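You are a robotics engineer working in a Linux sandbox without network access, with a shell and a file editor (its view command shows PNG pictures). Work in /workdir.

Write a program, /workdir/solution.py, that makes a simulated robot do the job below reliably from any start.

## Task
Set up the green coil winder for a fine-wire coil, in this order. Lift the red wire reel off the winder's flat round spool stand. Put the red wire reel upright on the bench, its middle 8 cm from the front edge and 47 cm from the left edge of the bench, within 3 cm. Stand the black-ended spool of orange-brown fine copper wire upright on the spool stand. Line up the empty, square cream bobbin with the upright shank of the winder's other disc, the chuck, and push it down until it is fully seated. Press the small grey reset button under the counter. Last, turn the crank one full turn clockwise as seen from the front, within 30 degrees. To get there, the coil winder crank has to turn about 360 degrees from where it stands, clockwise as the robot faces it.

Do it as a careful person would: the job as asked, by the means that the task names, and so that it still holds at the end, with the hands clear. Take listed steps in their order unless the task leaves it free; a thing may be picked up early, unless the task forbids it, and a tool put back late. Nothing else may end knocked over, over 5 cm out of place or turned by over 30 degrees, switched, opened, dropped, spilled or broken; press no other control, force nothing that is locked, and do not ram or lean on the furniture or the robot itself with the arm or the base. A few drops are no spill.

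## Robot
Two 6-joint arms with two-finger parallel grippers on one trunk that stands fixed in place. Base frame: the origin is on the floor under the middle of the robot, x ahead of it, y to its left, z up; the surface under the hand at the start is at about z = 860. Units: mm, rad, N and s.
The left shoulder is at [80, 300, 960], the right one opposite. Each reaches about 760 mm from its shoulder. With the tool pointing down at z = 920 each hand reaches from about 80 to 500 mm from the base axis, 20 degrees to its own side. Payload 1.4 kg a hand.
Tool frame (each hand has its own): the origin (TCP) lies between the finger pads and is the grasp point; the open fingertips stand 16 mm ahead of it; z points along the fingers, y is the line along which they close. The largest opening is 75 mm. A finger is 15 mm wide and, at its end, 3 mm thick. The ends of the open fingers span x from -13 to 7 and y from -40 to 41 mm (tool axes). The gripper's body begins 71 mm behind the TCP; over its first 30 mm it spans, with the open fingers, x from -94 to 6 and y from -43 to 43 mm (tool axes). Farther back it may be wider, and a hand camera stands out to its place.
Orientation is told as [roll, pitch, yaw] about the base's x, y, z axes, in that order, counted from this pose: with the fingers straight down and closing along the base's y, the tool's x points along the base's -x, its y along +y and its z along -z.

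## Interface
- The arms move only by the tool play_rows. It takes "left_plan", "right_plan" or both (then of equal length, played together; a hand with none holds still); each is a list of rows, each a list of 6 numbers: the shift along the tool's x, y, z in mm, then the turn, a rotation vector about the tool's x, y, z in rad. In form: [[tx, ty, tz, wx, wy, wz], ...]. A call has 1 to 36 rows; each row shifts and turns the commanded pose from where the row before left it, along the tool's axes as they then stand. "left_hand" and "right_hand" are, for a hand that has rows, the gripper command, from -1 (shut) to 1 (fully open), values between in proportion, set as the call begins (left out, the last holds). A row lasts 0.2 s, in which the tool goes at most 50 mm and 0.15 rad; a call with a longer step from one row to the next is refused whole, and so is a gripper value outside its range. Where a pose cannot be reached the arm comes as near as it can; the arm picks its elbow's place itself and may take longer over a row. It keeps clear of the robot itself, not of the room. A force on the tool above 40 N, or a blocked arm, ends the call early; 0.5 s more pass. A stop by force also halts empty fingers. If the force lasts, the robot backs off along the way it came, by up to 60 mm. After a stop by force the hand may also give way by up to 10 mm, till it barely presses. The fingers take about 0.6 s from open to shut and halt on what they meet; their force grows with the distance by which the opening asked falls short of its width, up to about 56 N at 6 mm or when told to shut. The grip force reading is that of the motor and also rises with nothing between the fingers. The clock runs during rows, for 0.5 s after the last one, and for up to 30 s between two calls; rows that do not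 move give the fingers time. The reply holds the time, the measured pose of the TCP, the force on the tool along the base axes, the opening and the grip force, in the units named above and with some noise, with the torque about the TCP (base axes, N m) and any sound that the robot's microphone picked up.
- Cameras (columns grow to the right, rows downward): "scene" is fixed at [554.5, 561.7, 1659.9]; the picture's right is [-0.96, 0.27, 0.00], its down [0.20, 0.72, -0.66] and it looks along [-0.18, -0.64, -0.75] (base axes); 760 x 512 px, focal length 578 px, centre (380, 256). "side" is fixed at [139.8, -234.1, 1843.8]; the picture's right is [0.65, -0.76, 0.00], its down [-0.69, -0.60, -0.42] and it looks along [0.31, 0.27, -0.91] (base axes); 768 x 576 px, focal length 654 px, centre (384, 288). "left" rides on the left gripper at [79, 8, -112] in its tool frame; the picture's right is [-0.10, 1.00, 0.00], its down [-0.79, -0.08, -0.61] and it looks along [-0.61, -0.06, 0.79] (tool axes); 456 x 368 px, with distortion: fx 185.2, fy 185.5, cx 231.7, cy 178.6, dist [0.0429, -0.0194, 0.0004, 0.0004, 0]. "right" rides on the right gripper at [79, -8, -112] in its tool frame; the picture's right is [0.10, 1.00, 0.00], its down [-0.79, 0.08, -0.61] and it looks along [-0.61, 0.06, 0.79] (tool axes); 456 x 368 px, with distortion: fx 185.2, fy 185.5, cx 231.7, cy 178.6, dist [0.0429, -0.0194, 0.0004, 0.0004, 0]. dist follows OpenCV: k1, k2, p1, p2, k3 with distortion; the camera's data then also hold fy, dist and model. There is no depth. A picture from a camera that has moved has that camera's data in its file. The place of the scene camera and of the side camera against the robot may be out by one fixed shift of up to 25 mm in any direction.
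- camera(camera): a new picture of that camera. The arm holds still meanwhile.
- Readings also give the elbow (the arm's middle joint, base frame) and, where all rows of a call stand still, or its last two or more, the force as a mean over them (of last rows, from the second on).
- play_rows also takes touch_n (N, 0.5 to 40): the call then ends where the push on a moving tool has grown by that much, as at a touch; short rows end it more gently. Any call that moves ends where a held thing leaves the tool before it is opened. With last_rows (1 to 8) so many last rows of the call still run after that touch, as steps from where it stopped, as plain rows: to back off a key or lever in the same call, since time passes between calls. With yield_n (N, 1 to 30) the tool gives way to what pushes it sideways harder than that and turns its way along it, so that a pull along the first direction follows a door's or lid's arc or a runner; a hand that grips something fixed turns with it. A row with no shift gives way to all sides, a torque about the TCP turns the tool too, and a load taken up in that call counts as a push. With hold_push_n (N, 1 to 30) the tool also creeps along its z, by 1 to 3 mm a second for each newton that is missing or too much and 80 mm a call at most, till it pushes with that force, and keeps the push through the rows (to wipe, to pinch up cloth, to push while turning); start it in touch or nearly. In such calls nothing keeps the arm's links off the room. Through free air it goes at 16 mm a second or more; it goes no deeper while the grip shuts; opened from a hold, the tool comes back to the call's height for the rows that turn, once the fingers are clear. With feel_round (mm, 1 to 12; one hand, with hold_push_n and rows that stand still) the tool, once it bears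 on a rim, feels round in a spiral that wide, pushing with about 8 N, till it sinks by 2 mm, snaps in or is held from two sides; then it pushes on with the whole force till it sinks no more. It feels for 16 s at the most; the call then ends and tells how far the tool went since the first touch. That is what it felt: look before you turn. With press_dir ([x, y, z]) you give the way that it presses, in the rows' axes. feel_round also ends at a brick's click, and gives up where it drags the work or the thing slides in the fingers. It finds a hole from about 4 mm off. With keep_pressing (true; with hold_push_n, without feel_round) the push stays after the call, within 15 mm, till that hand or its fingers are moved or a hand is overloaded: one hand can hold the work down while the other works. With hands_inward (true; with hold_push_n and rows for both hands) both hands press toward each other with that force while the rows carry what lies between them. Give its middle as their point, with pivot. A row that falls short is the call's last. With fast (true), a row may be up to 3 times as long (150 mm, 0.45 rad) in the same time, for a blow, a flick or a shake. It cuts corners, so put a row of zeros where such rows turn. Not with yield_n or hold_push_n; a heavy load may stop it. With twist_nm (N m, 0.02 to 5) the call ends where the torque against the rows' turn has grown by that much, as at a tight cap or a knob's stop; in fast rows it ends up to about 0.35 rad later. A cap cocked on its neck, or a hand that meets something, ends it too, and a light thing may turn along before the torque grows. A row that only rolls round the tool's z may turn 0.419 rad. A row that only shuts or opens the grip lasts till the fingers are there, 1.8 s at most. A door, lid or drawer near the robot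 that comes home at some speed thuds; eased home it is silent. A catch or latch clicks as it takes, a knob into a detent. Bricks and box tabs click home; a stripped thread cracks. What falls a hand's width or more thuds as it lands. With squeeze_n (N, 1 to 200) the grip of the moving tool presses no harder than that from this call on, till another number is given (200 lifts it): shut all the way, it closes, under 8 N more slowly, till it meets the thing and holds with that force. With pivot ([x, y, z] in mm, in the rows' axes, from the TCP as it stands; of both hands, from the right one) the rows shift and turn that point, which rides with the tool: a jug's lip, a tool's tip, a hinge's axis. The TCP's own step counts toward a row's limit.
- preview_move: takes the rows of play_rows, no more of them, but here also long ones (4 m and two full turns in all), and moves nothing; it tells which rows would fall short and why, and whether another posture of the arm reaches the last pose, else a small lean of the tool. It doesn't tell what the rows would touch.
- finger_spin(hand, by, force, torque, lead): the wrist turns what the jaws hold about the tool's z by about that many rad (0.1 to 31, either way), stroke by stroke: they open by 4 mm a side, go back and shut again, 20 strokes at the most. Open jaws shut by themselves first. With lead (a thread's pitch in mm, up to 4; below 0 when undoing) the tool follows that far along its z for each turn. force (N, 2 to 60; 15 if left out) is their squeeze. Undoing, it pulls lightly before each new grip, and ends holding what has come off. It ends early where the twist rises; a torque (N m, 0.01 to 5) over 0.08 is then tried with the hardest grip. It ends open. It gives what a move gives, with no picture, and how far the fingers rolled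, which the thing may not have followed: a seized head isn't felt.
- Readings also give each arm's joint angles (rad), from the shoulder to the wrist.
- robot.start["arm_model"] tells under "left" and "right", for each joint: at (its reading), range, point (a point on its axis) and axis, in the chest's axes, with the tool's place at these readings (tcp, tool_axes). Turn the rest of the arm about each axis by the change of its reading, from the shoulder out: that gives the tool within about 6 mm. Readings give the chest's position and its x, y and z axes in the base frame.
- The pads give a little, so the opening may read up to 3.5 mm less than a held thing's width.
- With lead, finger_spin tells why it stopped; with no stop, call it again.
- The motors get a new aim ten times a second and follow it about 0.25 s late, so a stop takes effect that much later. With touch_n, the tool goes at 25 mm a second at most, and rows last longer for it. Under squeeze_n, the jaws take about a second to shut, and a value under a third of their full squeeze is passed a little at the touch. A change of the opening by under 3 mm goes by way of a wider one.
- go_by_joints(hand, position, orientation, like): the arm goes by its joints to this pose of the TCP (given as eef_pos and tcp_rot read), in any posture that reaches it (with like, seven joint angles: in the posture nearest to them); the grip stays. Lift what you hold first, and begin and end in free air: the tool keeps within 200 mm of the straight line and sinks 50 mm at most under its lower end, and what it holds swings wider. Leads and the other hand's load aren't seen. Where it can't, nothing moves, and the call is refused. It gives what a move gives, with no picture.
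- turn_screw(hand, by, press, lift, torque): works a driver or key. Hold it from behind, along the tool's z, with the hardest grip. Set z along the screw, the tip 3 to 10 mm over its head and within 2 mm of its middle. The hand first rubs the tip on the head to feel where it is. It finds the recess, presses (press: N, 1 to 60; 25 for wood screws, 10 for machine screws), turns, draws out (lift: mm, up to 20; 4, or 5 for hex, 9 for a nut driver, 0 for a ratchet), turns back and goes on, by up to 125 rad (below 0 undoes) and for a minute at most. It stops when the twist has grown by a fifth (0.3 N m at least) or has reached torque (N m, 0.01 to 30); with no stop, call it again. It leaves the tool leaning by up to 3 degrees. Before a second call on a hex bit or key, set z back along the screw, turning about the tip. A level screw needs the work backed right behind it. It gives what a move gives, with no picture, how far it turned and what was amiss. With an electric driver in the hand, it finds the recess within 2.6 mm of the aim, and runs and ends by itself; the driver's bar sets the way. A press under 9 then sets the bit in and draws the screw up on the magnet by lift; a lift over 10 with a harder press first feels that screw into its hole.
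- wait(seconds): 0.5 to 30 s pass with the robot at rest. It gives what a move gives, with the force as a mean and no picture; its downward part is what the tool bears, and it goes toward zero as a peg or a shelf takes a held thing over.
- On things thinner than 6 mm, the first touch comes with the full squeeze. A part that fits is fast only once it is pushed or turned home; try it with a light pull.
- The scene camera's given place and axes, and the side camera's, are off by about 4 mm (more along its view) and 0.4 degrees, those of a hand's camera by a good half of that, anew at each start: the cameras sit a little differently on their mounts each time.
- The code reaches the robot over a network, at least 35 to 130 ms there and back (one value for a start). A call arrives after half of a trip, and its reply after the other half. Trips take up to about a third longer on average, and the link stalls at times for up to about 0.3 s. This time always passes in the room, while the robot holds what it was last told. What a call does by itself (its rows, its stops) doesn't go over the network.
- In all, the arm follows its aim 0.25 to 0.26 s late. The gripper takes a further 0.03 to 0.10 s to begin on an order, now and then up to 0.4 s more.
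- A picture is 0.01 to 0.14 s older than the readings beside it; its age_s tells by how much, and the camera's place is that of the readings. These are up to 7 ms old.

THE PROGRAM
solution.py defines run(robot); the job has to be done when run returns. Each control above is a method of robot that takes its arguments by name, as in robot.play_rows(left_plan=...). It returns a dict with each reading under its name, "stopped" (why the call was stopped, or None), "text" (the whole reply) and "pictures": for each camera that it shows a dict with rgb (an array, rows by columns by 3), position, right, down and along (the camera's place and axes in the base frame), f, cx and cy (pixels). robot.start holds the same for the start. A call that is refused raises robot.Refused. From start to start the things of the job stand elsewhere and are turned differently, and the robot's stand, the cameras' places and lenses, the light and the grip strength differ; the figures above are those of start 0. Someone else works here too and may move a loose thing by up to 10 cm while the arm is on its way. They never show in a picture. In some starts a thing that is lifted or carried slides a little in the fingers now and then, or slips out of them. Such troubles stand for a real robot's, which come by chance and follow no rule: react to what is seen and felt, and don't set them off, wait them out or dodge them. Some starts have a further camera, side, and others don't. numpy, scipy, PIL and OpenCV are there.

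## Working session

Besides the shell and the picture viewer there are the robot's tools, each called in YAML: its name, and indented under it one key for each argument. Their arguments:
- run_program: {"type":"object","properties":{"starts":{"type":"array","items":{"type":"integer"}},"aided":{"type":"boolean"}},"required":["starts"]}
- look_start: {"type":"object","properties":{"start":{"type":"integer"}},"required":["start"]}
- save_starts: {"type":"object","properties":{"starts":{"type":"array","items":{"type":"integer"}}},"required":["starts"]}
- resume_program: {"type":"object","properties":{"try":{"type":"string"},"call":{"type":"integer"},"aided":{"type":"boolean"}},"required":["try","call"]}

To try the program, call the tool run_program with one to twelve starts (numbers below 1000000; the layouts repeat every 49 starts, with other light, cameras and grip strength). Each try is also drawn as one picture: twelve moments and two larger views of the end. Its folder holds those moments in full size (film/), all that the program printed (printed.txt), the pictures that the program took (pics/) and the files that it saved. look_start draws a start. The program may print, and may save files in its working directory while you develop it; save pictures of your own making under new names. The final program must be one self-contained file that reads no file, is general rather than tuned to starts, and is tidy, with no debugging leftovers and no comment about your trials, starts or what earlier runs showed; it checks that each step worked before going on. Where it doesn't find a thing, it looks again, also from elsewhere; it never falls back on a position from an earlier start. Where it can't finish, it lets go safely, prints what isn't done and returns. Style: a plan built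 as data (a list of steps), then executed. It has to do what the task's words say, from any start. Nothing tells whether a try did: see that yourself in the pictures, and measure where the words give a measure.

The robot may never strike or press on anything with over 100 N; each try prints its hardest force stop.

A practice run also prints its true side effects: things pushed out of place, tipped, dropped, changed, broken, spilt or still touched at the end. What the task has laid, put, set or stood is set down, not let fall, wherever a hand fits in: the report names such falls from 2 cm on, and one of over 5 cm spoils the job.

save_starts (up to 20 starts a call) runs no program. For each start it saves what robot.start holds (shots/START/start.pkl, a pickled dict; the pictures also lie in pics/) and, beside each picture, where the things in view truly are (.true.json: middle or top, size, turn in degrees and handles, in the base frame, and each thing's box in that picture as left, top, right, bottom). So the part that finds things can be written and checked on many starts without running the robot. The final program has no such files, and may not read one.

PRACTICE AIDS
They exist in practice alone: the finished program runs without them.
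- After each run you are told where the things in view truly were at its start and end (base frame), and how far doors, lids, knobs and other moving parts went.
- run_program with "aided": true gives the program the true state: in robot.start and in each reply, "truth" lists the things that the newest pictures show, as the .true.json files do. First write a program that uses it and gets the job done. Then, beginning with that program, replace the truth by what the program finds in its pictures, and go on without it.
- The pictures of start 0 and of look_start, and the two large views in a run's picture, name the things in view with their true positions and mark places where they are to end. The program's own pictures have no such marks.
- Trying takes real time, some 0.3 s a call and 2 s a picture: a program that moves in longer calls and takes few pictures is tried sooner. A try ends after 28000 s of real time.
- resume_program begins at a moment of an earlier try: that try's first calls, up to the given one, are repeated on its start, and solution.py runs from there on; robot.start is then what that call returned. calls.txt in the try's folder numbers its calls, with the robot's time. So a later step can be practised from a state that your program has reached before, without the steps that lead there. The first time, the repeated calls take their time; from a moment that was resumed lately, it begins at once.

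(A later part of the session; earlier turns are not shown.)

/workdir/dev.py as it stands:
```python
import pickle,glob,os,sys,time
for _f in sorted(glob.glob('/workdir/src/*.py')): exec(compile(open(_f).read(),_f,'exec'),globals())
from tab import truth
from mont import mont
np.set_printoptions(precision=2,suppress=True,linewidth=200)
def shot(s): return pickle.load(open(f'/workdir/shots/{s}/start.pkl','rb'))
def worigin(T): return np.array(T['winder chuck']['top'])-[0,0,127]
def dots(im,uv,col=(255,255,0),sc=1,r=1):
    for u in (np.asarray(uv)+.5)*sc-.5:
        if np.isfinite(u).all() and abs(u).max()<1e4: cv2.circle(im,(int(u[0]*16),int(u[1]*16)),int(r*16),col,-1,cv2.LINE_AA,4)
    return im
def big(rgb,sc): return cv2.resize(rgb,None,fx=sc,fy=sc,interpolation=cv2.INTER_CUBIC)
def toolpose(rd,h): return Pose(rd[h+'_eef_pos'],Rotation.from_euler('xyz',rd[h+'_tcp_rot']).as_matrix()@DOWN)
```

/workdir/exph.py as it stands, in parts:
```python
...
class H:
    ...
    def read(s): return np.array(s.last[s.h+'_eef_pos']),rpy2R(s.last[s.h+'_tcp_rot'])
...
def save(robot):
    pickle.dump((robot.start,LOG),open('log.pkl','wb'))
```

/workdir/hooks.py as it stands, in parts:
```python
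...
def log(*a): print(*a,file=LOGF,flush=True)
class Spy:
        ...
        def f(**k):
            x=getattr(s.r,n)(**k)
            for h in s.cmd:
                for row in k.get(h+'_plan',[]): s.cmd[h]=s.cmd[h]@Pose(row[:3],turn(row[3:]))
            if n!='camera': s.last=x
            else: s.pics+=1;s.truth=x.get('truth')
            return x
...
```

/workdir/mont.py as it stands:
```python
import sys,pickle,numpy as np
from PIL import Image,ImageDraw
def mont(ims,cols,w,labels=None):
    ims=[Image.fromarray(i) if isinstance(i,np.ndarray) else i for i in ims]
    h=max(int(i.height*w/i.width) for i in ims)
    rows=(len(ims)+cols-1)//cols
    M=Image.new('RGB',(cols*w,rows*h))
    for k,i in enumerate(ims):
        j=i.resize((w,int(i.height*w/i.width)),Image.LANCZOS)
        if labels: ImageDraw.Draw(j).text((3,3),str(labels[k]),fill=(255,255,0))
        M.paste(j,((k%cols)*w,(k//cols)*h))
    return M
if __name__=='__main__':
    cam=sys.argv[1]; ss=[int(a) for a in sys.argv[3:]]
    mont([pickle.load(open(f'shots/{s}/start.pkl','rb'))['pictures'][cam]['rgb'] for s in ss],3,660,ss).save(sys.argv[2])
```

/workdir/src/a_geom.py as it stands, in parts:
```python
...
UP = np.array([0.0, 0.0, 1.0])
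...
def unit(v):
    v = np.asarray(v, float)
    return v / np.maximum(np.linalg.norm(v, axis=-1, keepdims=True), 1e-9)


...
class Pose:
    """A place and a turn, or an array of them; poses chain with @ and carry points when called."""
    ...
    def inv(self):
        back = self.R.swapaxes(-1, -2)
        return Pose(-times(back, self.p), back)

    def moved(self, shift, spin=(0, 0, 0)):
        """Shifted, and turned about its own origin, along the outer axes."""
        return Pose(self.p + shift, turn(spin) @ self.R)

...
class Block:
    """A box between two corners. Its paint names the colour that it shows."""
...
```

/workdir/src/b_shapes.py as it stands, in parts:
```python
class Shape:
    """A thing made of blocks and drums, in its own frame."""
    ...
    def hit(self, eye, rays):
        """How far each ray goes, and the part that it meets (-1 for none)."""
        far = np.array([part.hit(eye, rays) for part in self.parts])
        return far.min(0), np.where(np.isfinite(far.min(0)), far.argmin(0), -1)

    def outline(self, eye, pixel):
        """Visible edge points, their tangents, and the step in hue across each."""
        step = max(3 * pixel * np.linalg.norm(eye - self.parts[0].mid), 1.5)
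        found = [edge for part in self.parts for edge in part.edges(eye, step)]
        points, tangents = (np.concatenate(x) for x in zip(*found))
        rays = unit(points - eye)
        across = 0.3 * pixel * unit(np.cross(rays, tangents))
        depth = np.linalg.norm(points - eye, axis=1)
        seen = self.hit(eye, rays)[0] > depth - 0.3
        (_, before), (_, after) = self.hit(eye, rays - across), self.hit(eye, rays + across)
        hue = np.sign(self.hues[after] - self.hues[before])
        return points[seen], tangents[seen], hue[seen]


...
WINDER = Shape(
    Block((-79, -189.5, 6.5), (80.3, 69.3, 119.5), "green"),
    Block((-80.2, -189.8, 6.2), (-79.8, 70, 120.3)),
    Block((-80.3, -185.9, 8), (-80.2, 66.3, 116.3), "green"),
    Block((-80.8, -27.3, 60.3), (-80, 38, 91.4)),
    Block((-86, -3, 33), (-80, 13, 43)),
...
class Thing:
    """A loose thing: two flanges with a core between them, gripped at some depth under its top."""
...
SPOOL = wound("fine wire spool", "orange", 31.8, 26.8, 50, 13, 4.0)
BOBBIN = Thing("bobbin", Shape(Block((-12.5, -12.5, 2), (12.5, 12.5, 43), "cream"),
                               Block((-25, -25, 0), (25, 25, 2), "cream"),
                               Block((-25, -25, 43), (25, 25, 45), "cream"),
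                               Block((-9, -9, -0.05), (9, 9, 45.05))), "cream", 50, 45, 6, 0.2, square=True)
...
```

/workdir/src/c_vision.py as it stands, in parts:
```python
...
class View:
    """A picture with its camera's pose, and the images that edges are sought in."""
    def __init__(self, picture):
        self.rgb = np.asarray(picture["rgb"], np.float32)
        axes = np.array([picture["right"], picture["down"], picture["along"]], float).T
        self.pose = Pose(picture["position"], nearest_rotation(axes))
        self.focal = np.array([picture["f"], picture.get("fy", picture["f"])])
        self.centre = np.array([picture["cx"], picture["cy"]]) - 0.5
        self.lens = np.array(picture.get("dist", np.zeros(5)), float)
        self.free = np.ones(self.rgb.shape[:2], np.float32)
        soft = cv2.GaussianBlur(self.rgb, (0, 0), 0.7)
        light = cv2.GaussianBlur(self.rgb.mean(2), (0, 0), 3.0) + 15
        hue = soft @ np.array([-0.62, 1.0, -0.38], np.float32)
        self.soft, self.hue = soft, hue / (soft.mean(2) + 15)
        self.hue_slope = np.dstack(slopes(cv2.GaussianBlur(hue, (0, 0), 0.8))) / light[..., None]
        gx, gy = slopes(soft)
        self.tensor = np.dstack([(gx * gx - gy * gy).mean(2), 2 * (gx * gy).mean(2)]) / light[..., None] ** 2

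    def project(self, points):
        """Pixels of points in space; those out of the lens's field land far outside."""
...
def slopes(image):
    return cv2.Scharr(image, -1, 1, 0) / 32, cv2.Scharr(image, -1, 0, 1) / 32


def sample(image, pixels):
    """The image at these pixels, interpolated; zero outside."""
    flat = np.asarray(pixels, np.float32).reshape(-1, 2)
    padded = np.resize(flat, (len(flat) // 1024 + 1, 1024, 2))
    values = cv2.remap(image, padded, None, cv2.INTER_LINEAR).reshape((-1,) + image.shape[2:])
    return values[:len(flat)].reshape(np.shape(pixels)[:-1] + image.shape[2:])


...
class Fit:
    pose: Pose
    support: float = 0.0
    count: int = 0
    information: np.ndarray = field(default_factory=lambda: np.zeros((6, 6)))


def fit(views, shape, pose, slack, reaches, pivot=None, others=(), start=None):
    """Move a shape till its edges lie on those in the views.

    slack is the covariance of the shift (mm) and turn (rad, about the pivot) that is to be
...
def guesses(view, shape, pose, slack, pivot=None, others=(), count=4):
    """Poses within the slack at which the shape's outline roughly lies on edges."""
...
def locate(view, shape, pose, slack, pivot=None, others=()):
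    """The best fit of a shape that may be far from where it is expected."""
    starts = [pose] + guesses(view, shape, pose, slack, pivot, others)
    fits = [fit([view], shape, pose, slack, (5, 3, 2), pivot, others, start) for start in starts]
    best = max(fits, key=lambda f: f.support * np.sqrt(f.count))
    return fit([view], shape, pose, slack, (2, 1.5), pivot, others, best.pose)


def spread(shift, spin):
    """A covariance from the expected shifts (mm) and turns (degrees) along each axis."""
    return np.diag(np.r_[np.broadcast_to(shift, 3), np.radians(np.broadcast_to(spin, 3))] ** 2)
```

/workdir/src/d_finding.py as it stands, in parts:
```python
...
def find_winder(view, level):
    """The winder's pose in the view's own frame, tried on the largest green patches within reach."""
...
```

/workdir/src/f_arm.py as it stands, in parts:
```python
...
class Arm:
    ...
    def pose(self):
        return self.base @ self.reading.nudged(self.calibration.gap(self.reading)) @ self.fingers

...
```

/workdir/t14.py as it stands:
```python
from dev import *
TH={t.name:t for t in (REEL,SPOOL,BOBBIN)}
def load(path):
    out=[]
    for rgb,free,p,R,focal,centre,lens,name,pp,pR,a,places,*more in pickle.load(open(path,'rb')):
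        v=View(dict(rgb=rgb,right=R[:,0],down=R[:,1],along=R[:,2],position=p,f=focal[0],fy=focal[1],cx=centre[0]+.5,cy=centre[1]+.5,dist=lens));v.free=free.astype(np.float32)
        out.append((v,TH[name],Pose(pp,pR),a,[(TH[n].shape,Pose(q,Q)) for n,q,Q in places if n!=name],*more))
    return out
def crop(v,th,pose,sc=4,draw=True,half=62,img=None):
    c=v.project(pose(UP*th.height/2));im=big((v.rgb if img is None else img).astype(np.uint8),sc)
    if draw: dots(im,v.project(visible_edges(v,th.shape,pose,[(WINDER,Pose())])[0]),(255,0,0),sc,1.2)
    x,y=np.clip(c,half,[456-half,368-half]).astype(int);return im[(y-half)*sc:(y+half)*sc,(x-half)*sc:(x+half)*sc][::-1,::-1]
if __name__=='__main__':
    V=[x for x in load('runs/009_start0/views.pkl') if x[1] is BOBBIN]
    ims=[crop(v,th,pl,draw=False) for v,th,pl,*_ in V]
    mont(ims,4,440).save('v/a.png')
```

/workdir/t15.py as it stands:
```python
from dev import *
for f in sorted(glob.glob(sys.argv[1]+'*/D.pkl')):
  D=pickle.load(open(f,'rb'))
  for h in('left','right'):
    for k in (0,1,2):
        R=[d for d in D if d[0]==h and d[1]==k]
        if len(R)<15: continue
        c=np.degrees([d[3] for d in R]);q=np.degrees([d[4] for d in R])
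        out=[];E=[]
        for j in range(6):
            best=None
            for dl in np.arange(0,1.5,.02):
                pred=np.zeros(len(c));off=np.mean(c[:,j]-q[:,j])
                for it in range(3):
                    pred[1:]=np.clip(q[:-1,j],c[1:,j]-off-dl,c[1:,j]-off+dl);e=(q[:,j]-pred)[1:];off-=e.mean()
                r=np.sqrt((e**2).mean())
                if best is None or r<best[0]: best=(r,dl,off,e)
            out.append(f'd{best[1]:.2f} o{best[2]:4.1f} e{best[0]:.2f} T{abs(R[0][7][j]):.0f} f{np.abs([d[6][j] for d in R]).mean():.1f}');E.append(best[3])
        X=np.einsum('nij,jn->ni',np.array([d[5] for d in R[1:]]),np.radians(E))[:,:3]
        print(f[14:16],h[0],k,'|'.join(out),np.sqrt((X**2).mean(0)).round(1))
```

run_program:
  starts: [1,11]
  aided: true

```text
start 1: the program ran to its end; ended at 314 s after 139 calls; force stops 0; side effects: none; picture: runs/013_start1/film.png
truly, at the start (base frame, mm): insulated wire reel middle [602.0, -47.0, 1001.0], turned -108.0 degrees; fine copper wire spool middle [438.0, 62.0, 885.0], turned 153.0 degrees; winder spool stand top [610.0, -55.0, 984.0], turned -90.0 degrees; coil bobbin middle [652.0, 213.0, 882.0], turned 87.0 degrees; winder chuck top [590.0, 80.0, 987.0], turned -90.0 degrees; coil winder reset button middle [507.0, 85.0, 898.0], slid to -0.0 (shut 0.0, open 3.0); coil winder crank middle [475.0, -40.0, 899.0], turned to -0.0 degrees (shut 0.0, open 360.0); new field coil middle [457.0, -370.0, 876.0], turned -90.0 degrees; varnish tin middle [617.0, -370.0, 890.0], turned -90.0 degrees; varnish brush middle [557.0, -480.0, 867.0], turned -170.0 degrees; winding bench left drawer middle [584.0, -200.0, 743.0], slid to 0.0 (shut 0.0, open 386.0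); coil winder spindle middle [590.0, 80.0, 986.0], turned to 0.0 degrees (shut 0.0, open 360.0)
truly, at the end (base frame, mm): insulated wire reel middle [602.0, -47.0, 1001.0], turned -108.0 degrees; fine copper wire spool middle [438.0, 62.0, 885.0], turned 153.0 degrees; winder spool stand top [610.0, -55.0, 984.0], turned -90.0 degrees; coil bobbin middle [652.0, 213.0, 882.0], turned 87.0 degrees; winder chuck top [590.0, 80.0, 987.0], turned -90.0 degrees; coil winder reset button middle [507.0, 85.0, 898.0], slid to -0.0 (shut 0.0, open 3.0); coil winder crank middle [475.0, -40.0, 899.0], turned to -0.0 degrees (shut 0.0, open 360.0); new field coil middle [457.0, -370.0, 876.0], turned -90.0 degrees; coil winder spindle middle [590.0, 80.0, 986.0], turned to 0.0 degrees (shut 0.0, open 360.0); winding bench left drawer middle [584.0, -200.0, 743.0], slid to 0.0 (shut 0.0, open 386.0); varnish tin middle [617.0, -370.0, 890.0], turned -90.0 degrees; varnish brush middle [557.0, -480.0, 867.0], turned -170.0 degrees
truly, parts that move: coil winder reset button slides from 0 (shut) to 3 (open) mm: -0 at the start, -0 to -0 on the way, -0 at the end; coil winder crank turns from 0 (shut) to 360 (open) degrees: -0 at the start, -0 to -0 on the way, -0 at the end; winding bench left drawer slides from 0 (shut) to 386 (open) mm: 0 at the start, 0 to 0 on the way, 0 at the end; coil winder spindle turns from 0 (shut) to 360 (open) degrees: 0 at the start, 0 to 0 on the way, 0 at the end

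start 11: the program ran to its end; ended at 267 s after 118 calls; force stops 0; side effects: none; picture: runs/013_start11/film.png
truly, at the start (base frame, mm): insulated wire reel middle [592.0, -156.0, 1001.0], turned -7.0 degrees; fine copper wire spool middle [453.0, 2.0, 885.0], turned 101.0 degrees; winder spool stand top [610.0, -155.0, 984.0], turned -90.0 degrees; coil bobbin middle [529.0, 166.0, 882.0], turned -50.0 degrees; winder chuck top [590.0, -20.0, 987.0], turned -90.0 degrees; coil winder reset button middle [507.0, -15.0, 898.0], slid to -0.0 (shut 0.0, open 3.0); coil winder crank middle [475.0, -140.0, 899.0], turned to -0.0 degrees (shut 0.0, open 360.0); new field coil middle [454.0, -470.0, 876.0], turned -90.0 degrees; winding bench left drawer middle [584.0, -300.0, 743.0], slid to 0.0 (shut 0.0, open 386.0); varnish tin middle [614.0, -470.0, 890.0], turned -90.0 degrees; varnish brush middle [554.0, -580.0, 867.0], turned -170.0 degrees; coil winder spindle middle [590.0, -20.0, 986.0], turned to 0.0 degrees (shut 0.0, open 360.0)
truly, at the end (base frame, mm): insulated wire reel middle [592.0, -156.0, 1001.0], turned -7.0 degrees; winding bench top [710.0, -800.0, 860.0], turned -90.0 degrees; fine copper wire spool middle [453.0, 2.0, 885.0], turned 101.0 degrees; winder spool stand top [610.0, -155.0, 984.0], turned -90.0 degrees; coil bobbin middle [529.0, 166.0, 882.0], turned -50.0 degrees; winder chuck top [590.0, -20.0, 987.0], turned -90.0 degrees; coil winder reset button middle [507.0, -15.0, 898.0], slid to -0.0 (shut 0.0, open 3.0); coil winder crank middle [475.0, -140.0, 899.0], turned to -0.0 degrees (shut 0.0, open 360.0); new field coil middle [454.0, -470.0, 876.0], turned -90.0 degrees; coil winder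 spindle middle [590.0, -20.0, 986.0], turned to 0.0 degrees (shut 0.0, open 360.0); winding bench left drawer middle [584.0, -300.0, 743.0], slid to 0.0 (shut 0.0, open 386.0); varnish tin middle [614.0, -470.0, 890.0], turned -90.0 degrees; varnish brush middle [554.0, -580.0, 867.0], turned -170.0 degrees
truly, parts that move: coil winder reset button slides from 0 (shut) to 3 (open) mm: -0 at the start, -0 to -0 on the way, -0 at the end; coil winder crank turns from 0 (shut) to 360 (open) degrees: -0 at the start, -0 to -0 on the way, -0 at the end; winding bench left drawer slides from 0 (shut) to 386 (open) mm: 0 at the start, 0 to 0 on the way, 0 at the end; coil winder spindle turns from 0 (shut) to 360 (open) degrees: 0 at the start, 0 to 0 on the way, 0 at the end; blue component cabinet valves drawer slides from 0 (shut) to 125 (open) mm: -0 at the start, -0 to -0 on the way, -0 at the end
0 the left hand has no clear way
```

```bash
cd /workdir && python t15.py runs/013
```

```text
1/ l 0 d0.18 o 0.1 e0.07 T0 f0.5|d0.76 o-0.0 e0.13 T9 f0.7|d0.52 o-0.1 e0.27 T6 f1.4|d0.60 o 0.1 e0.29 T1 f1.0|d0.42 o-0.1 e0.19 T0 f0.3|d0.32 o-0.0 e0.11 T0 f0.1 [0.5 0.6 0.6]
1/ l 1 d0.22 o-0.0 e0.09 T0 f0.2|d0.58 o-0.0 e0.14 T6 f0.5|d0.60 o-0.0 e0.22 T6 f1.1|d0.56 o-0.1 e0.28 T1 f0.7|d0.40 o 0.0 e0.21 T0 f0.1|d0.32 o-0.2 e0.17 T0 f0.1 [0.8 0.6 1.1]
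1/ l 2 d0.10 o-0.1 e0.10 T0 f0.3|d0.34 o 0.2 e0.19 T3 f0.4|d0.58 o-0.2 e0.21 T6 f1.1|d0.48 o 0.1 e0.24 T1 f0.6|d0.24 o 0.0 e0.21 T0 f0.1|d0.22 o-0.2 e0.21 T0 f0.1 [0.8 0.5 1. ]
1/ r 0 d0.16 o-0.0 e0.06 T0 f0.6|d1.00 o-0.1 e0.74 T11 f0.6|d0.64 o-0.3 e1.50 T6 f1.1|d0.48 o 0.2 e0.88 T1 f1.1|d0.30 o 0.1 e0.12 T0 f0.3|d0.34 o-0.0 e0.15 T0 f0.1 [0.7 0.8 3.2]
1/ r 1 d0.18 o-0.0 e0.10 T0 f0.4|d0.58 o-0.3 e0.13 T7 f0.6|d0.40 o 0.2 e0.21 T6 f1.2|d0.32 o-0.0 e0.26 T1 f0.8|d0.28 o 0.0 e0.18 T0 f0.1|d0.32 o-0.0 e0.20 T0 f0.1 [0.7 0.5 0.6]
1/ r 2 d0.16 o 0.1 e0.09 T0 f0.5|d0.52 o-0.5 e0.13 T5 f0.4|d0.54 o 0.2 e0.17 T5 f1.0|d0.36 o 0.1 e0.27 T1 f0.6|d0.28 o 0.1 e0.14 T0 f0.2|d0.30 o 0.1 e0.16 T0 f0.1 [0.7 0.7 0.9]
11 l 1 d0.22 o 0.1 e0.10 T0 f0.3|d0.72 o 0.1 e0.08 T7 f0.5|d0.56 o-0.1 e0.20 T6 f1.3|d0.48 o-0.1 e0.23 T1 f0.9|d0.38 o 0.0 e0.20 T0 f0.1|d0.24 o-0.0 e0.19 T0 f0.1 [0.6 0.8 1.1]
11 l 2 d0.20 o 0.1 e0.14 T0 f0.2|d0.46 o 0.0 e0.15 T5 f0.3|d0.52 o 0.1 e0.21 T5 f0.8|d0.44 o-0.2 e0.24 T1 f0.5|d0.42 o 0.1 e0.19 T0 f0.1|d0.26 o 0.0 e0.14 T0 f0.1 [0.8 0.8 1.1]
11 r 0 d0.24 o 0.0 e0.09 T0 f0.3|d0.74 o-0.1 e0.10 T9 f0.6|d0.56 o 0.0 e0.26 T6 f1.3|d0.56 o-0.1 e0.29 T1 f0.9|d0.30 o-0.1 e0.22 T0 f0.2|d0.26 o-0.1 e0.11 T0 f0.1 [0.6 0.8 1.2]
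11 r 1 d0.24 o 0.1 e0.08 T0 f0.3|d0.54 o-0.1 e0.10 T6 f0.5|d0.56 o 0.1 e0.19 T6 f1.1|d0.44 o-0.1 e0.25 T1 f0.7|d0.34 o-0.3 e0.18 T0 f0.1|d0.30 o 0.1 e0.15 T0 f0.1 [0.7 0.5 1. ]
11 r 2 d0.20 o 0.2 e0.13 T0 f0.3|d0.36 o-0.2 e0.14 T3 f0.4|d0.58 o 0.1 e0.18 T6 f1.0|d0.44 o 0.2 e0.22 T1 f0.6|d0.30 o-0.3 e0.23 T0 f0.1|d0.18 o 0.2 e0.20 T0 f0.1 [0.6 0.3 1.1]
```

```bash
cd /workdir
python - <<'E'
import re
p='src/c_vision.py';s=open(p).read()
s=s.replace("""        gx, gy = slopes(soft)
        self.tensor = np.dstack([(gx * gx - gy * gy).mean(2), 2 * (gx * gy).mean(2)]) / light[..., None] ** 2
""","""        yellow = cv2.GaussianBlur(soft @ np.array([0.5, 0.5, -1.0], np.float32), (0, 0), 0.7)
        gx, gy = slopes(np.dstack([soft / 3 ** 0.5, YEL * yellow]).astype(np.float32))
        self.tensor = np.dstack([(gx * gx - gy * gy).sum(2), 2 * (gx * gy).sum(2)]) / light[..., None] ** 2
""")
open(p,'w').write(s)
E
cat > t16.py <<'E'
import builtins;builtins.YEL=0
from t14 import *
def bob(t,c,H=45,w=25): return Shape(Block((-c,-c,t),(c,c,H-t),"cream"),Block((-w,-w,0),(w,w,t),"cream"),Block((-w,-w,H-t),(w,w,H),"cream"),Block((-9,-9,-.05),(9,9,H+.05)))
for y in (0,1.5,2.5):
    builtins.YEL=y
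    V=[x for x in load('runs/009_start0/views.pkl') if x[1] is BOBBIN]
    for t,c in ((2,12.5),(2.5,12.5),(3,12.5),(3,12),(3,13),(3.5,12.5)):
        S=bob(t,c);F=[locate(v,S,pl,spread(a[0],(a[1],a[1],2*a[1])),pl(UP*30),[(WINDER,Pose())]) for v,th,pl,a,o in V]
        rel=np.array([(v.pose.inv@f.pose)(UP*22) for f,(v,*_) in zip(F,V)])[2:7]
        print(y,t,c,np.array([f.support for f in F]),'in-hand sd',rel.std(0),'last',F[-1].pose(UP*22.5))
E
python t16.py
```

```text
0 2 12.5 [0.81 0.66 0.63 0.5  0.45 0.49 0.38 0.53] in-hand sd [0.63 2.75 2.01] last [ -8.21   0.46 151.77]
0 2.5 12.5 [0.81 0.8  0.72 0.5  0.53 0.5  0.6  0.58] in-hand sd [0.16 0.23 0.83] last [ -5.05   0.47 151.16]
0 3 12.5 [0.76 0.72 0.75 0.52 0.57 0.52 0.46 0.57] in-hand sd [0.06 0.17 0.92] last [ -6.39   0.45 151.32]
0 3 12 [0.72 0.69 0.67 0.46 0.51 0.5  0.54 0.57] in-hand sd [0.47 0.38 3.6 ] last [ -5.77   0.46 151.17]
0 3 13 [0.78 0.72 0.76 0.55 0.61 0.56 0.64 0.61] in-hand sd [0.03 0.13 0.52] last [ -1.69   0.4  151.07]
0 3.5 12.5 [0.71 0.63 0.67 0.51 0.52 0.52 0.48 0.57] in-hand sd [0.14 2.64 1.09] last [ -7.16   0.53 151.43]
1.5 2 12.5 [0.8  0.65 0.64 0.51 0.51 0.61 0.57 0.6 ] in-hand sd [0.38 2.44 2.67] last [ -4.18   0.45 150.97]
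1.5 2.5 12.5 [0.81 0.81 0.72 0.52 0.58 0.52 0.6  0.54] in-hand sd [0.17 0.21 0.83] last [ -7.99   0.46 151.62]
1.5 3 12.5 [0.77 0.73 0.75 0.54 0.61 0.54 0.63 0.64] in-hand sd [0.28 0.12 0.44] last [ -1.86   0.44 151.09]
1.5 3 12 [0.73 0.7  0.67 0.44 0.54 0.48 0.55 0.58] in-hand sd [0.26 2.09 0.73] last [ -6.79   0.44 151.35]
1.5 3 13 [0.79 0.73 0.76 0.58 0.65 0.59 0.65 0.64] in-hand sd [0.03 0.12 0.51] last [ -1.65   0.38 151.04]
1.5 3.5 12.5 [0.71 0.63 0.67 0.52 0.56 0.48 0.5  0.6 ] in-hand sd [0.26 2.62 1.09] last [ -7.05   0.55 151.36]
2.5 2 12.5 [0.82 0.66 0.65 0.54 0.56 0.62 0.61 0.58] in-hand sd [0.29 0.86 3.58] last [ -7.84   0.47 151.63]
2.5 2.5 12.5 [0.83 0.81 0.73 0.56 0.62 0.56 0.62 0.55] in-hand sd [0.16 0.19 0.8 ] last [ -7.32   0.44 151.49]
2.5 3 12.5 [0.79 0.74 0.75 0.58 0.66 0.59 0.66 0.62] in-hand sd [0.28 0.12 0.48] last [ -6.29   0.43 151.2 ]
2.5 3 12 [0.75 0.7  0.67 0.52 0.59 0.55 0.57 0.61] in-hand sd [0.46 0.38 3.57] last [ -7.     0.4  151.35]
2.5 3 13 [0.81 0.77 0.77 0.62 0.69 0.63 0.69 0.61] in-hand sd [0.02 0.1  0.5 ] last [ -5.77   0.37 151.07]
2.5 3.5 12.5 [0.72 0.65 0.68 0.54 0.61 0.53 0.61 0.61] in-hand sd [0.37 2.21 3.01] last [ -6.85   0.5  151.3 ]
```

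```bash
cd /workdir && sed -i 's/for y in (0,1.5,2.5)/for y in (2,)/; s/for t,c in .*/for t,c in itertools.product((2.5,2.8,3.1),(13,13.5,14)):/' t16.py && cat >> t16.py <<'E'
S=bob(2.8,13);T=Thing('b',S,'cream',50,45,6,0,True)
F=[locate(v,S,pl,spread(a[0],(a[1],a[1],2*a[1])),pl(UP*30),[(WINDER,Pose())]) for v,th,pl,a,o in V]
mont([crop(V[k][0],T,F[k].pose,5,half=56) for k in (0,2,4,7)],4,480).save('v/a.png')
E
python t16.py
```

```text
2 2.5 13 [0.84 0.83 0.73 0.61 0.64 0.62 0.67 0.57] in-hand sd [0.01 0.11 0.51] last [ -4.85   0.35 151.02]
2 2.5 13.5 [0.84 0.78 0.67 0.6  0.57 0.6  0.58 0.6 ] in-hand sd [0.29 0.15 0.75] last [ -4.57   0.26 150.98]
2 2.5 14 [0.79 0.71 0.64 0.54 0.55 0.53 0.42 0.56] in-hand sd [0.64 0.53 1.83] last [ -4.68   0.32 151.03]
2 2.8 13 [0.82 0.77 0.76 0.62 0.68 0.62 0.68 0.55] in-hand sd [0.02 0.12 0.54] last [ -5.76   0.38 151.11]
2 2.8 13.5 [0.83 0.73 0.69 0.57 0.62 0.56 0.6  0.6 ] in-hand sd [0.29 0.1  0.59] last [ -4.99   0.3  150.96]
2 2.8 14 [0.78 0.66 0.66 0.55 0.62 0.55 0.61 0.55] in-hand sd [0.58 0.12 0.65] last [ -7.49   0.38 151.4 ]
2 3.1 13 [0.79 0.71 0.76 0.6  0.66 0.61 0.65 0.64] in-hand sd [0.02 0.11 0.51] last [ -5.62   0.4  151.04]
2 3.1 13.5 [0.79 0.67 0.69 0.55 0.6  0.54 0.61 0.6 ] in-hand sd [0.3  0.1  0.59] last [ -5.56   0.29 151.02]
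2 3.1 14 [0.73 0.61 0.66 0.55 0.62 0.55 0.63 0.54] in-hand sd [0.57 0.09 0.56] last [ -6.14   0.37 151.17]
```

View /workdir/v/a.png

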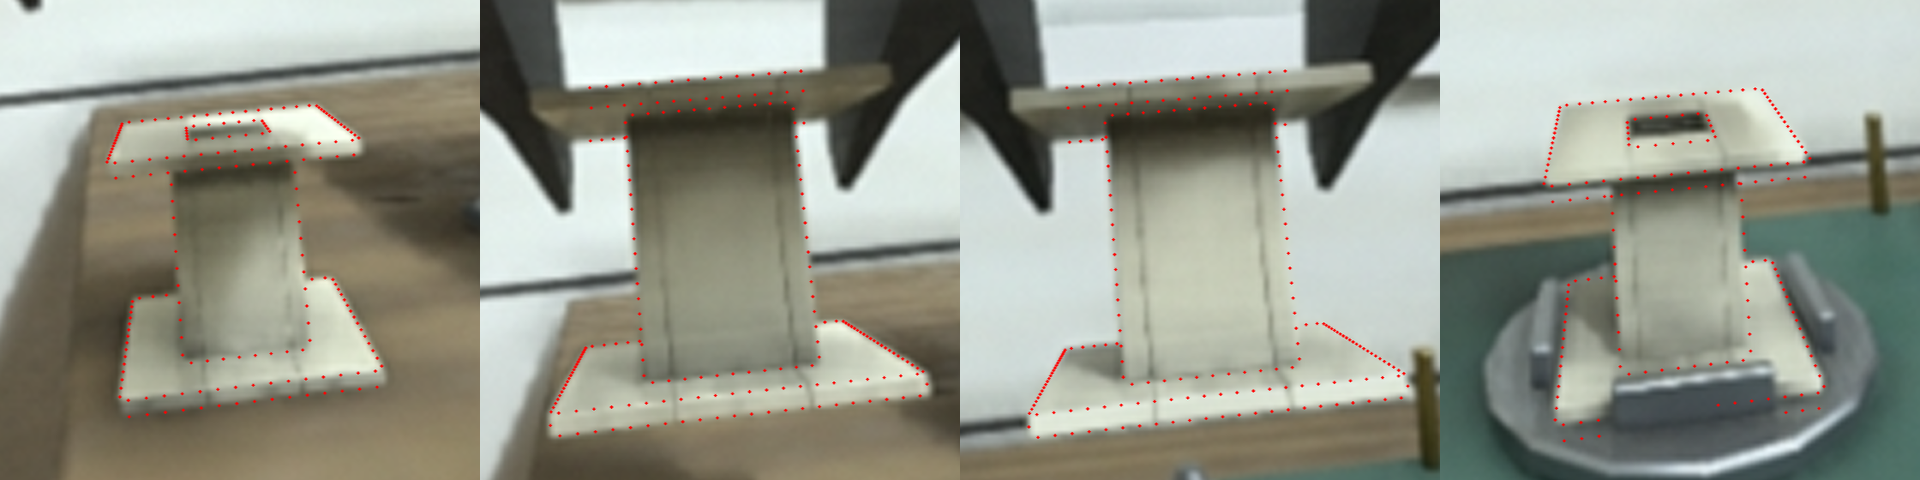

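```bash
cd /workdir && python - <<'E'
def sub(p,a,b):
    s=open(p).read();assert s.count(a)==1,(p,a,s.count(a));open(p,'w').write(s.replace(a,b))
sub('src/c_vision.py','YEL * yellow','2 * yellow')
sub('src/b_shapes.py','''Block((-12.5, -12.5, 2), (12.5, 12.5, 43), "cream"),
                               Block((-25, -25, 0), (25, 25, 2), "cream"),
                               Block((-25, -25, 43), (25, 25, 45), "cream"),''','''Block((-13, -13, 2.8), (13, 13, 42.2), "cream"),
                               Block((-25, -25, 0), (25, 25, 2.8), "cream"),
                               Block((-25, -25, 42.2), (25, 25, 45), "cream"),''')
sub('src/a_geom.py','''        seen = self.hit(eye, rays)[0] > depth - 0.3
''','''        apart = np.diff(np.floor(np.cumsum(np.linalg.norm(np.cross(rays, tangents), axis=1))), prepend=0) > 0
        seen = apart & (self.hit(eye, rays)[0] > depth - 0.3)
''')
sub('src/c_vision.py','''    starts = [pose] + guesses(view, shape, pose, slack, pivot, others)
    fits = [fit([view], shape, pose, slack, (5, 3, 2), pivot, others, start) for start in starts]
    best = max(fits, key=lambda f: f.support * np.sqrt(f.count))
    return fit([view], shape, pose, slack, (2, 1.5), pivot, others, best.pose)
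''','''    def best(starts, reaches):
        fits = [fit([view], shape, pose, slack, reaches, pivot, others, start) for start in starts]
        return max(fits, key=lambda f: f.merit)

    rough = best([pose] + guesses(view, shape, pose, slack, pivot, others), (5, 3, 2)).pose
    sight = 0.03 * (rough(UP * 25) - view.pose.p)
    return best([rough.moved(shift) for shift in (0, sight, -sight, 2.5 * UP, -2.5 * UP)], (2, 1.5, 1.5))
''')
sub('src/c_vision.py','''    information: np.ndarray = field(default_factory=lambda: np.zeros((6, 6)))
''','''    information: np.ndarray = field(default_factory=lambda: np.zeros((6, 6)))

    @property
    def merit(self):
        return self.support * np.sqrt(self.count)
''')
sub('src/d_finding.py','key=lambda f: f.support * np.sqrt(f.count)','key=lambda f: f.merit')
E
sed -i 's/for t,c in .*/for t,c in itertools.product((2.5,2.8),(13,)):/' t16.py; time python t16.py; cat t9.py
```

```text
2 2.5 13 [0.84 0.83 0.73 0.61 0.64 0.62 0.67 0.57] in-hand sd [0.01 0.11 0.51] last [ -4.85   0.35 151.02]
2 2.8 13 [0.82 0.77 0.76 0.62 0.68 0.62 0.68 0.55] in-hand sd [0.02 0.12 0.54] last [ -5.76   0.38 151.11]
from dev import *
N={'insulated wire reel':REEL,'fine copper wire spool':SPOOL,'coil bobbin':BOBBIN}
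import sys
out=[]
for s in range(int(sys.argv[1]),49,2):
    st=shot(s);T=truth(s);O=worigin(T);line=f'{s:2d}'
    for c in('scene','side'):
        if c in st['pictures']:
            t0=time.time();v=View(st['pictures'][c]);f=find_winder(v,860);v.pose=f.pose.inv@v.pose
            line+=f' |{f.support:.2f} {np.linalg.norm(f.pose.p-O):.0f} {f.pose.yaw:.1f}'
            for n,th in N.items():
                t=T[n];p=np.array(t['centre'])*[1,1,0]+[0,0,t['foot_top_z'][0]]-O
                sc,P=search(v,th,124,(-90,-200),(90,80),[(WINDER,Pose())]) if th is REEL else search(v,th,0,(-230,-500),(400,240),[(WINDER,Pose())])
                e=np.linalg.norm((P.p-p)[:2]) if P else 999
                line+=f'  {sc:.2f}/{e:.0f}'+(f'/{(P.yaw-t["yaw"]+45)%90-45:.0f}' if th.square and P else '')
            pass
    print(line,flush=True)Traceback (most recent call last):
  File "<stdin>", line 9, in <module>
  File "<stdin>", line 2, in sub
AssertionError: ('src/a_geom.py', '        seen = self.hit(eye, rays)[0] > depth - 0.3\n', 0)

real	0m7.022s
user	0m6.860s
sys	0m0.407s
```

```bash
cd /workdir && cat > ed.py <<'E'
def sub(p,a,b):
    p='/workdir/'+p;s=open(p).read();assert s.count(a)==1,(p,a,s.count(a));open(p,'w').write(s.replace(a,b))
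def between(p,a,b,new):
    """replace from start of a up to (not including) b; b=None -> end"""
    p='/workdir/'+p;s=open(p).read();assert s.count(a)==1,(p,a,s.count(a));i=s.index(a);j=len(s) if b is None else s.index(b,i+1);open(p,'w').write(s[:i]+new+s[j:])
E
python - <<'E'
from ed import *
sub('src/b_shapes.py','''        seen = self.hit(eye, rays)[0] > depth - 0.3
''','''        apart = np.diff(np.floor(np.cumsum(np.linalg.norm(np.cross(rays, tangents), axis=1))), prepend=0) > 0
        seen = apart & (self.hit(eye, rays)[0] > depth - 0.3)
''')
sub('src/c_vision.py','''    starts = [pose] + guesses(view, shape, pose, slack, pivot, others)
    fits = [fit([view], shape, pose, slack, (5, 3, 2), pivot, others, start) for start in starts]
    best = max(fits, key=lambda f: f.support * np.sqrt(f.count))
    return fit([view], shape, pose, slack, (2, 1.5), pivot, others, best.pose)
''','''
    def best(starts, reaches):
        fits = [fit([view], shape, pose, slack, reaches, pivot, others, start) for start in starts]
        return max(fits, key=lambda f: f.merit)

    rough = best([pose] + guesses(view, shape, pose, slack, pivot, others), (5, 3, 2)).pose
    sight = 0.03 * (rough.p - view.pose.p)
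    return best([rough.moved(shift) for shift in (0, sight, -sight, 2.5 * UP, -2.5 * UP)], (2, 1.5, 1.5))
''')
sub('src/c_vision.py','''    information: np.ndarray = field(default_factory=lambda: np.zeros((6, 6)))
''','''    information: np.ndarray = field(default_factory=lambda: np.zeros((6, 6)))

    @property
    def merit(self):
        return self.support * np.sqrt(self.count)
''')
sub('src/d_finding.py','key=lambda f: f.support * np.sqrt(f.count)','key=lambda f: f.merit')
E
time python t16.py; (python t9.py 0 > o0.txt & python t9.py 1 > o1.txt; wait); sort -n o0.txt o1.txt | awk '{printf "%s%s", $0, (NR%2?"   ##":"\n")}'
```

```text
2 2.5 13 [0.8  0.79 0.69 0.63 0.68 0.63 0.64 0.63] in-hand sd [0.04 0.09 0.47] last [ -1.24   0.34 150.97]
2 2.8 13 [0.79 0.77 0.71 0.63 0.72 0.62 0.68 0.63] in-hand sd [0.07 0.11 0.53] last [ -1.68   0.34 151.08]
 0 |0.75 14 0.5  0.72/1  0.28/570  0.18/635/8 |0.70 11 0.0  0.59/1  0.27/561  0.85/2/0   ## 1 |0.71 10 -0.3  0.66/1  0.71/1  0.61/2/0 |0.74 5 -0.1  0.74/3  0.27/1  0.16/304/12
 2 |0.72 20 0.4  0.77/2  0.75/2  0.94/3/0 |0.75 19 -0.2  0.73/3  0.54/2  0.00/999   ## 3 |0.67 19 0.6  0.71/1  0.71/1  0.80/2/0 |0.69 13 -0.4  0.57/7  0.72/3  0.55/7/0
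 4 |0.66 22 -0.0  0.64/2  0.65/1  0.65/1/-2 |0.57 18 0.3  0.21/27  0.69/4  0.43/3/-1   ## 5 |0.77 16 0.5  0.80/2  0.81/1  0.25/2/-2 |0.29 33 1.5  0.34/13  0.67/6  0.14/651/-28
 6 |0.64 10 -0.4  0.89/2  0.26/499  0.86/2/-0 |0.69 17 -0.1  0.74/3  0.77/0  0.15/207/-43   ## 7 |0.66 20 -0.1  0.85/1  0.84/1  0.73/2/0 |0.71 19 -0.2  0.74/4  0.62/1  0.04/579/-32
 8 |0.73 14 0.2  0.48/2  0.65/0  0.74/2/1 |0.77 14 -0.3  0.57/1  0.74/1  0.22/630/-40   ## 9 |0.66 9 0.3  0.76/2  0.80/1  0.66/2/0 |0.65 10 -0.1  0.75/2  0.72/1  0.17/460/0
10 |0.76 15 0.3  0.55/0  0.82/1  0.74/2/0 |0.74 14 0.5  0.64/2  0.75/1  0.55/3/-0   ##11 |0.69 14 -0.0  0.79/2  0.81/1  0.14/590/-34 |0.73 16 0.1  0.74/1  0.40/496  0.87/1/0
12 |0.77 16 0.2  0.73/2  0.79/2  0.87/2/-0 |0.73 14 -0.1  0.68/2  0.72/0  0.26/496/-13   ##13 |0.77 7 0.5  0.73/1  0.58/1  0.79/2/-0 |0.76 12 0.0  0.66/5  0.67/2  0.19/698/-30
14 |0.64 7 0.1  0.73/1  0.65/4  0.74/3/-0 |0.71 19 0.1  0.65/1  0.69/3  0.14/524/26   ##15 |0.72 9 -0.0  0.77/2  0.68/1  0.79/2/0 |0.74 12 -0.2  0.65/5  0.70/1  0.23/612/-28
16 |0.78 20 -0.2  0.75/1  0.52/2  0.86/3/0 |0.56 22 -0.5  0.63/3  0.45/2  0.49/3/1   ##17 |0.79 10 -0.2  0.74/1  0.41/1  0.73/1/0 |0.51 15 -0.1  0.72/8  0.33/1  0.08/19/18
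18 |0.72 11 0.3  0.69/2  0.32/2  0.69/2/-0 |0.75 13 -0.0  0.73/1  0.23/559  0.79/2/0   ##19 |0.63 11 0.7  0.67/1  0.64/1  0.80/3/0 |0.53 14 -0.4  0.66/3  0.66/3  0.20/619/-27
20 |0.68 14 0.2  0.75/1  0.62/3  0.55/1/0 |0.78 11 -0.0  0.71/3  0.76/1  0.37/582/-43   ##21 |0.68 18 0.1  0.73/2  0.79/1  0.87/2/-0 |0.75 15 -0.4  0.67/3  0.71/1  0.27/589/-23
22 |0.71 7 0.1  0.54/1  0.74/1  0.78/2/-0 |0.74 15 -0.0  0.54/1  0.32/502  0.87/1/1   ##23 |0.70 20 -0.2  0.77/2  0.20/548  0.83/3/-0 |0.24 41 -0.7  0.54/4  0.72/3  0.31/15/37
24 |0.76 9 0.2  0.84/1  0.63/1  0.71/1/0 |0.34 8 -0.3  0.66/3  0.11/0  0.15/654/39   ##25 |0.71 8 -0.2  0.85/3  0.30/631  0.74/1/-1 |0.34 91 5.6  0.19/34  0.74/9  0.27/34/2
26 |0.74 17 0.3  0.80/2  0.22/674  0.69/2/-1 |0.71 12 0.0  0.68/1  0.31/665  0.85/2/-1   ##27 |0.66 9 0.2  0.69/2  0.20/607  0.80/1/0 |0.67 14 -0.1  0.61/3  0.19/679  0.42/538/-15
28 |0.77 13 0.1  0.68/1  0.76/0  0.62/1/-1 |0.73 9 0.3  0.57/1  0.42/662  0.76/3/1   ##29 |0.71 23 0.5  0.87/1  0.70/2  0.33/19/2 |0.74 8 -0.0  0.74/1  0.38/641  0.83/2/-0
30 |0.63 19 -0.2  0.68/2  0.62/1  0.78/1/0 |0.62 11 0.1  0.00/999  0.37/2  0.85/3/-0   ##31 |0.72 13 0.3  0.78/2  0.78/2  0.78/1/-1 |0.60 9 0.0  0.56/5  0.67/6  0.32/4/-2
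32 |0.76 11 0.0  0.85/1  0.50/1  0.71/2/0 |0.77 6 -0.1  0.70/0  0.23/584  0.60/4/0   ##33 |0.76 19 0.1  0.80/2  0.19/651  0.12/582/-3 |0.64 15 -0.0  0.00/999  0.03/317  0.89/2/-0
34 |0.66 22 -0.1  0.74/2  0.22/507  0.85/2/1 |0.72 16 0.3  0.85/1  0.59/2  0.81/3/-0   ##35 |0.69 19 0.1  0.76/2  0.80/1  0.67/2/-0 |0.69 20 0.1  0.66/3  0.30/1  0.15/557/44
36 |0.66 15 -0.6  0.64/2  0.74/1  0.43/1/0 |0.67 15 -0.0  0.73/1  0.25/487  0.55/3/1   ##37 |0.66 28 0.4  0.87/1  0.70/1  0.71/1/-1 |0.67 14 -0.1  0.71/2  0.71/2  0.41/4/-1
38 |0.67 15 -0.2  0.60/1  0.67/1  0.82/2/0 |0.51 24 -0.3  0.70/7  0.23/504  0.27/2/1   ##39 |0.63 11 0.0  0.62/2  0.19/635  0.78/1/0 |0.67 8 -0.2  0.00/999  0.05/92  0.80/2/0
40 |0.65 9 -0.5  0.73/3  0.75/0  0.69/1/0 |0.69 15 -0.0  0.67/1  0.36/485  0.81/1/0   ##41 |0.66 10 0.4  0.79/2  0.84/2  0.88/4/0 |0.72 17 0.2  0.66/4  0.72/2  0.16/660/-28
42 |0.67 7 0.0  0.76/2  0.76/2  0.81/2/1 |0.74 4 -0.1  0.00/999  0.36/586  0.89/1/1   ##43 |0.80 19 0.1  0.85/1  0.60/1  0.90/3/0 |0.42 16 0.3  0.66/3  0.18/1  0.19/25/16
44 |0.71 11 -0.5  0.63/1  0.40/683  0.87/1/0 |0.76 15 0.1  0.66/5  0.44/2  0.19/493/8   ##45 |0.73 15 0.3  0.78/2  0.80/2  0.63/1/-0 |0.72 11 0.5  0.65/2  0.77/0  0.13/616/10
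46 |0.73 18 -0.2  0.86/1  0.23/642  0.88/1/1 |0.63 10 0.2  0.00/999  0.01/364  0.73/4/1   ##47 |0.64 13 0.2  0.66/1  0.69/2  0.90/4/1 |0.75 14 -0.1  0.67/4  0.77/3  0.27/594/-20
48 |0.76 12 0.6  0.78/1  0.78/1  0.78/2/0 |0.77 13 0.2  0.62/4  0.81/4  0.41/606/2   ##
real	0m8.177s
user	0m8.165s
sys	0m0.264s
```

```bash
cd /workdir && cat >> src/d_finding.py <<'E'


def edge_profile(view, axis, offsets, span):
    """For lines on the bench's plane, how much the colour changes across them along most of the span."""
    grid = np.zeros((len(offsets), len(span), 3))
    grid[..., axis], grid[..., 1 - axis] = offsets[:, None], span
    pixels = view.project(grid)
    seen = (sample(view.free, pixels) > 0.99) & (WINDER.hit(view.pose.p, unit(grid - view.pose.p))[1] < 0)
    colour = np.log(sample(view.soft, pixels) + 10)
    colour += 2 * (colour - colour.mean(2, keepdims=True))
    change = np.linalg.norm(cv2.filter2D(colour, -1, np.sign(np.arange(-8.0, 9))[:, None] / 8), axis=2)
    seen = cv2.erode(seen.astype(np.uint8), np.ones((17, 1))) > 0
    return np.array([np.quantile(row[ok], 0.35) if ok.sum() > 15 else np.nan for row, ok in zip(change, seen)])
E
cat > t17.py <<'E'
from dev import *
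W={}
if os.path.exists('wfit.pkl'): W=pickle.load(open('wfit.pkl','rb'))
for s in range(49):
    st=shot(s);line=f'{s:2d}'
    for c in('scene','side'):
        v=View(st['pictures'][c])
        if (s,c) not in W: f=find_winder(v,860);W[s,c]=(f.pose.p,f.pose.R,f.support)
        if W[s,c][2]<.45: line+=' | -';continue
        v.pose=Pose(*W[s,c][:2]).inv@v.pose
        for axis,off,span,true in ((0,np.arange(-110,-420,-1.),np.arange(-450,150,6.),-210),(1,np.arange(110,520,1.),np.arange(-150,350,6.),220)):
            p=edge_profile(v,axis,off,span);near=np.abs(off-true)<12;inner=(np.abs(off)<abs(true)-14)
            if np.isnan(p[near]).all(): line+='  |  nan';continue
            k=np.nanargmax(np.where(near,p,-1));line+=f' | {off[k]-true:3.0f} {p[k]:.2f} in {np.nanmax(p[inner]):.2f} out {np.nanmax(p):.2f}'
    if s%2==0: print(line)
pickle.dump(W,open('wfit.pkl','wb'))
E
python t17.py 2>&1 | grep -v Warn
```

```text
 0 |   2 0.33 in 0.13 out 2.19 |   2 0.48 in 0.13 out 0.48 |  -6 0.53 in 0.10 out 0.53 |   2 0.65 in 0.04 out 0.65
 2 |   3 0.65 in 0.11 out 0.90 |  -5 0.09 in 0.02 out 0.09 |   3 0.60 in 0.17 out 0.60 |  -1 0.46 in 0.27 out 0.46
 4 |   0 1.18 in 0.15 out 1.18 |   0 0.50 in 0.05 out 0.50 |  -3 0.33 in 0.16 out 0.98 |  -1 0.15 in 0.40 out 0.40
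 6 |   2 0.34 in 0.11 out 2.43 |  -1 0.52 in 0.12 out 0.52 |   3 0.38 in 0.14 out 0.51 |   2 0.33 in 0.04 out 0.33
 8 |  -1 0.32 in 0.12 out 0.32 |  -2 0.56 in 0.05 out 0.56 |   4 0.58 in 0.15 out 0.58 |   0 0.88 in 0.07 out 1.32
10 | -11 0.24 in 0.12 out 0.31 |  -4 0.50 in 0.10 out 0.50 |   0 0.57 in 0.10 out 0.57 |   0 0.22 in 0.09 out 0.68
12 | -11 0.66 in 0.14 out 0.70 |  -1 0.85 in 0.05 out 0.85 |   4 0.40 in 0.30 out 0.71 |   0 1.40 in 0.38 out 1.40
14 |   0 1.00 in 0.15 out 1.00 |  -4 0.46 in 0.05 out 0.46 |   5 0.48 in 0.11 out 0.48 |  -3 0.59 in 0.11 out 0.59
16 |   3 0.36 in 0.11 out 2.30 |  -1 0.77 in 0.07 out 0.77 |  -3 0.44 in 0.12 out 0.53 |   1 0.74 in 0.15 out 0.74
18 |   1 0.39 in 0.14 out 0.39 |  -1 0.77 in 0.11 out 0.77 | -11 0.54 in 0.14 out 0.59 |  -3 0.62 in 0.11 out 0.62
20 |   3 0.26 in 0.12 out 0.94 |  -2 0.46 in 0.05 out 0.46 |   3 0.44 in 0.10 out 0.44 |   0 0.77 in 0.07 out 1.29
22 |  -7 0.70 in 0.11 out 0.70 |  -3 0.68 in 0.05 out 0.68 |  -5 0.53 in 0.14 out 0.54 |  -4 0.45 in 0.10 out 0.45
24 |   1 0.34 in 0.17 out 2.50 |  -1 0.53 in 0.07 out 0.53 | -
26 |   2 0.39 in 0.12 out 2.08 |  -3 0.65 in 0.06 out 0.65 |  -5 0.51 in 0.10 out 0.51 |   1 0.65 in 0.06 out 0.65
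28 |   2 0.39 in 0.20 out 0.91 |  -4 0.48 in 0.07 out 0.90 |  -4 0.54 in 0.12 out 0.54 |  -1 0.59 in 0.05 out 0.59
30 |  -1 0.82 in 0.13 out 0.82 |  -5 0.50 in 0.09 out 0.50 |   2 0.63 in 0.10 out 1.93 |  -1 0.39 in 0.11 out 0.39
32 |   3 0.43 in 0.15 out 2.12 |   6 0.59 in 0.18 out 0.59 |  -5 0.58 in 0.13 out 0.58 |  -1 0.59 in 0.09 out 0.59
34 |   4 0.37 in 0.12 out 2.04 |   0 0.70 in 0.12 out 0.70 |  -3 0.93 in 0.14 out 0.93 |   1 0.75 in 0.05 out 0.75
36 |   3 0.34 in 0.38 out 0.38  |  nan |   1 0.52 in 0.13 out 1.68 |   0 1.46 in 0.05 out 1.46
38 |  -4 0.69 in 0.12 out 0.69 |  -1 0.66 in 0.05 out 0.66 |  -4 0.46 in 0.16 out 0.77 |   1 0.68 in 0.15 out 0.68
40 |   2 0.34 in 0.15 out 0.34 |  -3 0.12 in 0.06 out 0.12 |  -5 0.47 in 0.09 out 0.47 |  -1 0.60 in 0.05 out 0.60
42 |  -2 1.08 in 0.12 out 1.08 |  -2 0.59 in 0.06 out 0.59 |  -4 0.69 in 0.13 out 0.69 |  -1 0.57 in 0.09 out 0.57
44 |  -5 0.53 in 0.13 out 0.58 |  -1 0.59 in 0.06 out 0.59 |   5 0.60 in 0.10 out 0.60  |  nan
46 |   2 0.33 in 0.11 out 2.41 |  -2 0.78 in 0.05 out 0.78 |   1 0.79 in 0.13 out 1.73 |   0 0.70 in 0.06 out 0.70
48 | -10 0.63 in 0.14 out 0.63 |  -2 0.76 in 0.04 out 0.76 |   3 0.56 in 0.10 out 0.56 |   0 0.93 in 0.24 out 0.93
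```

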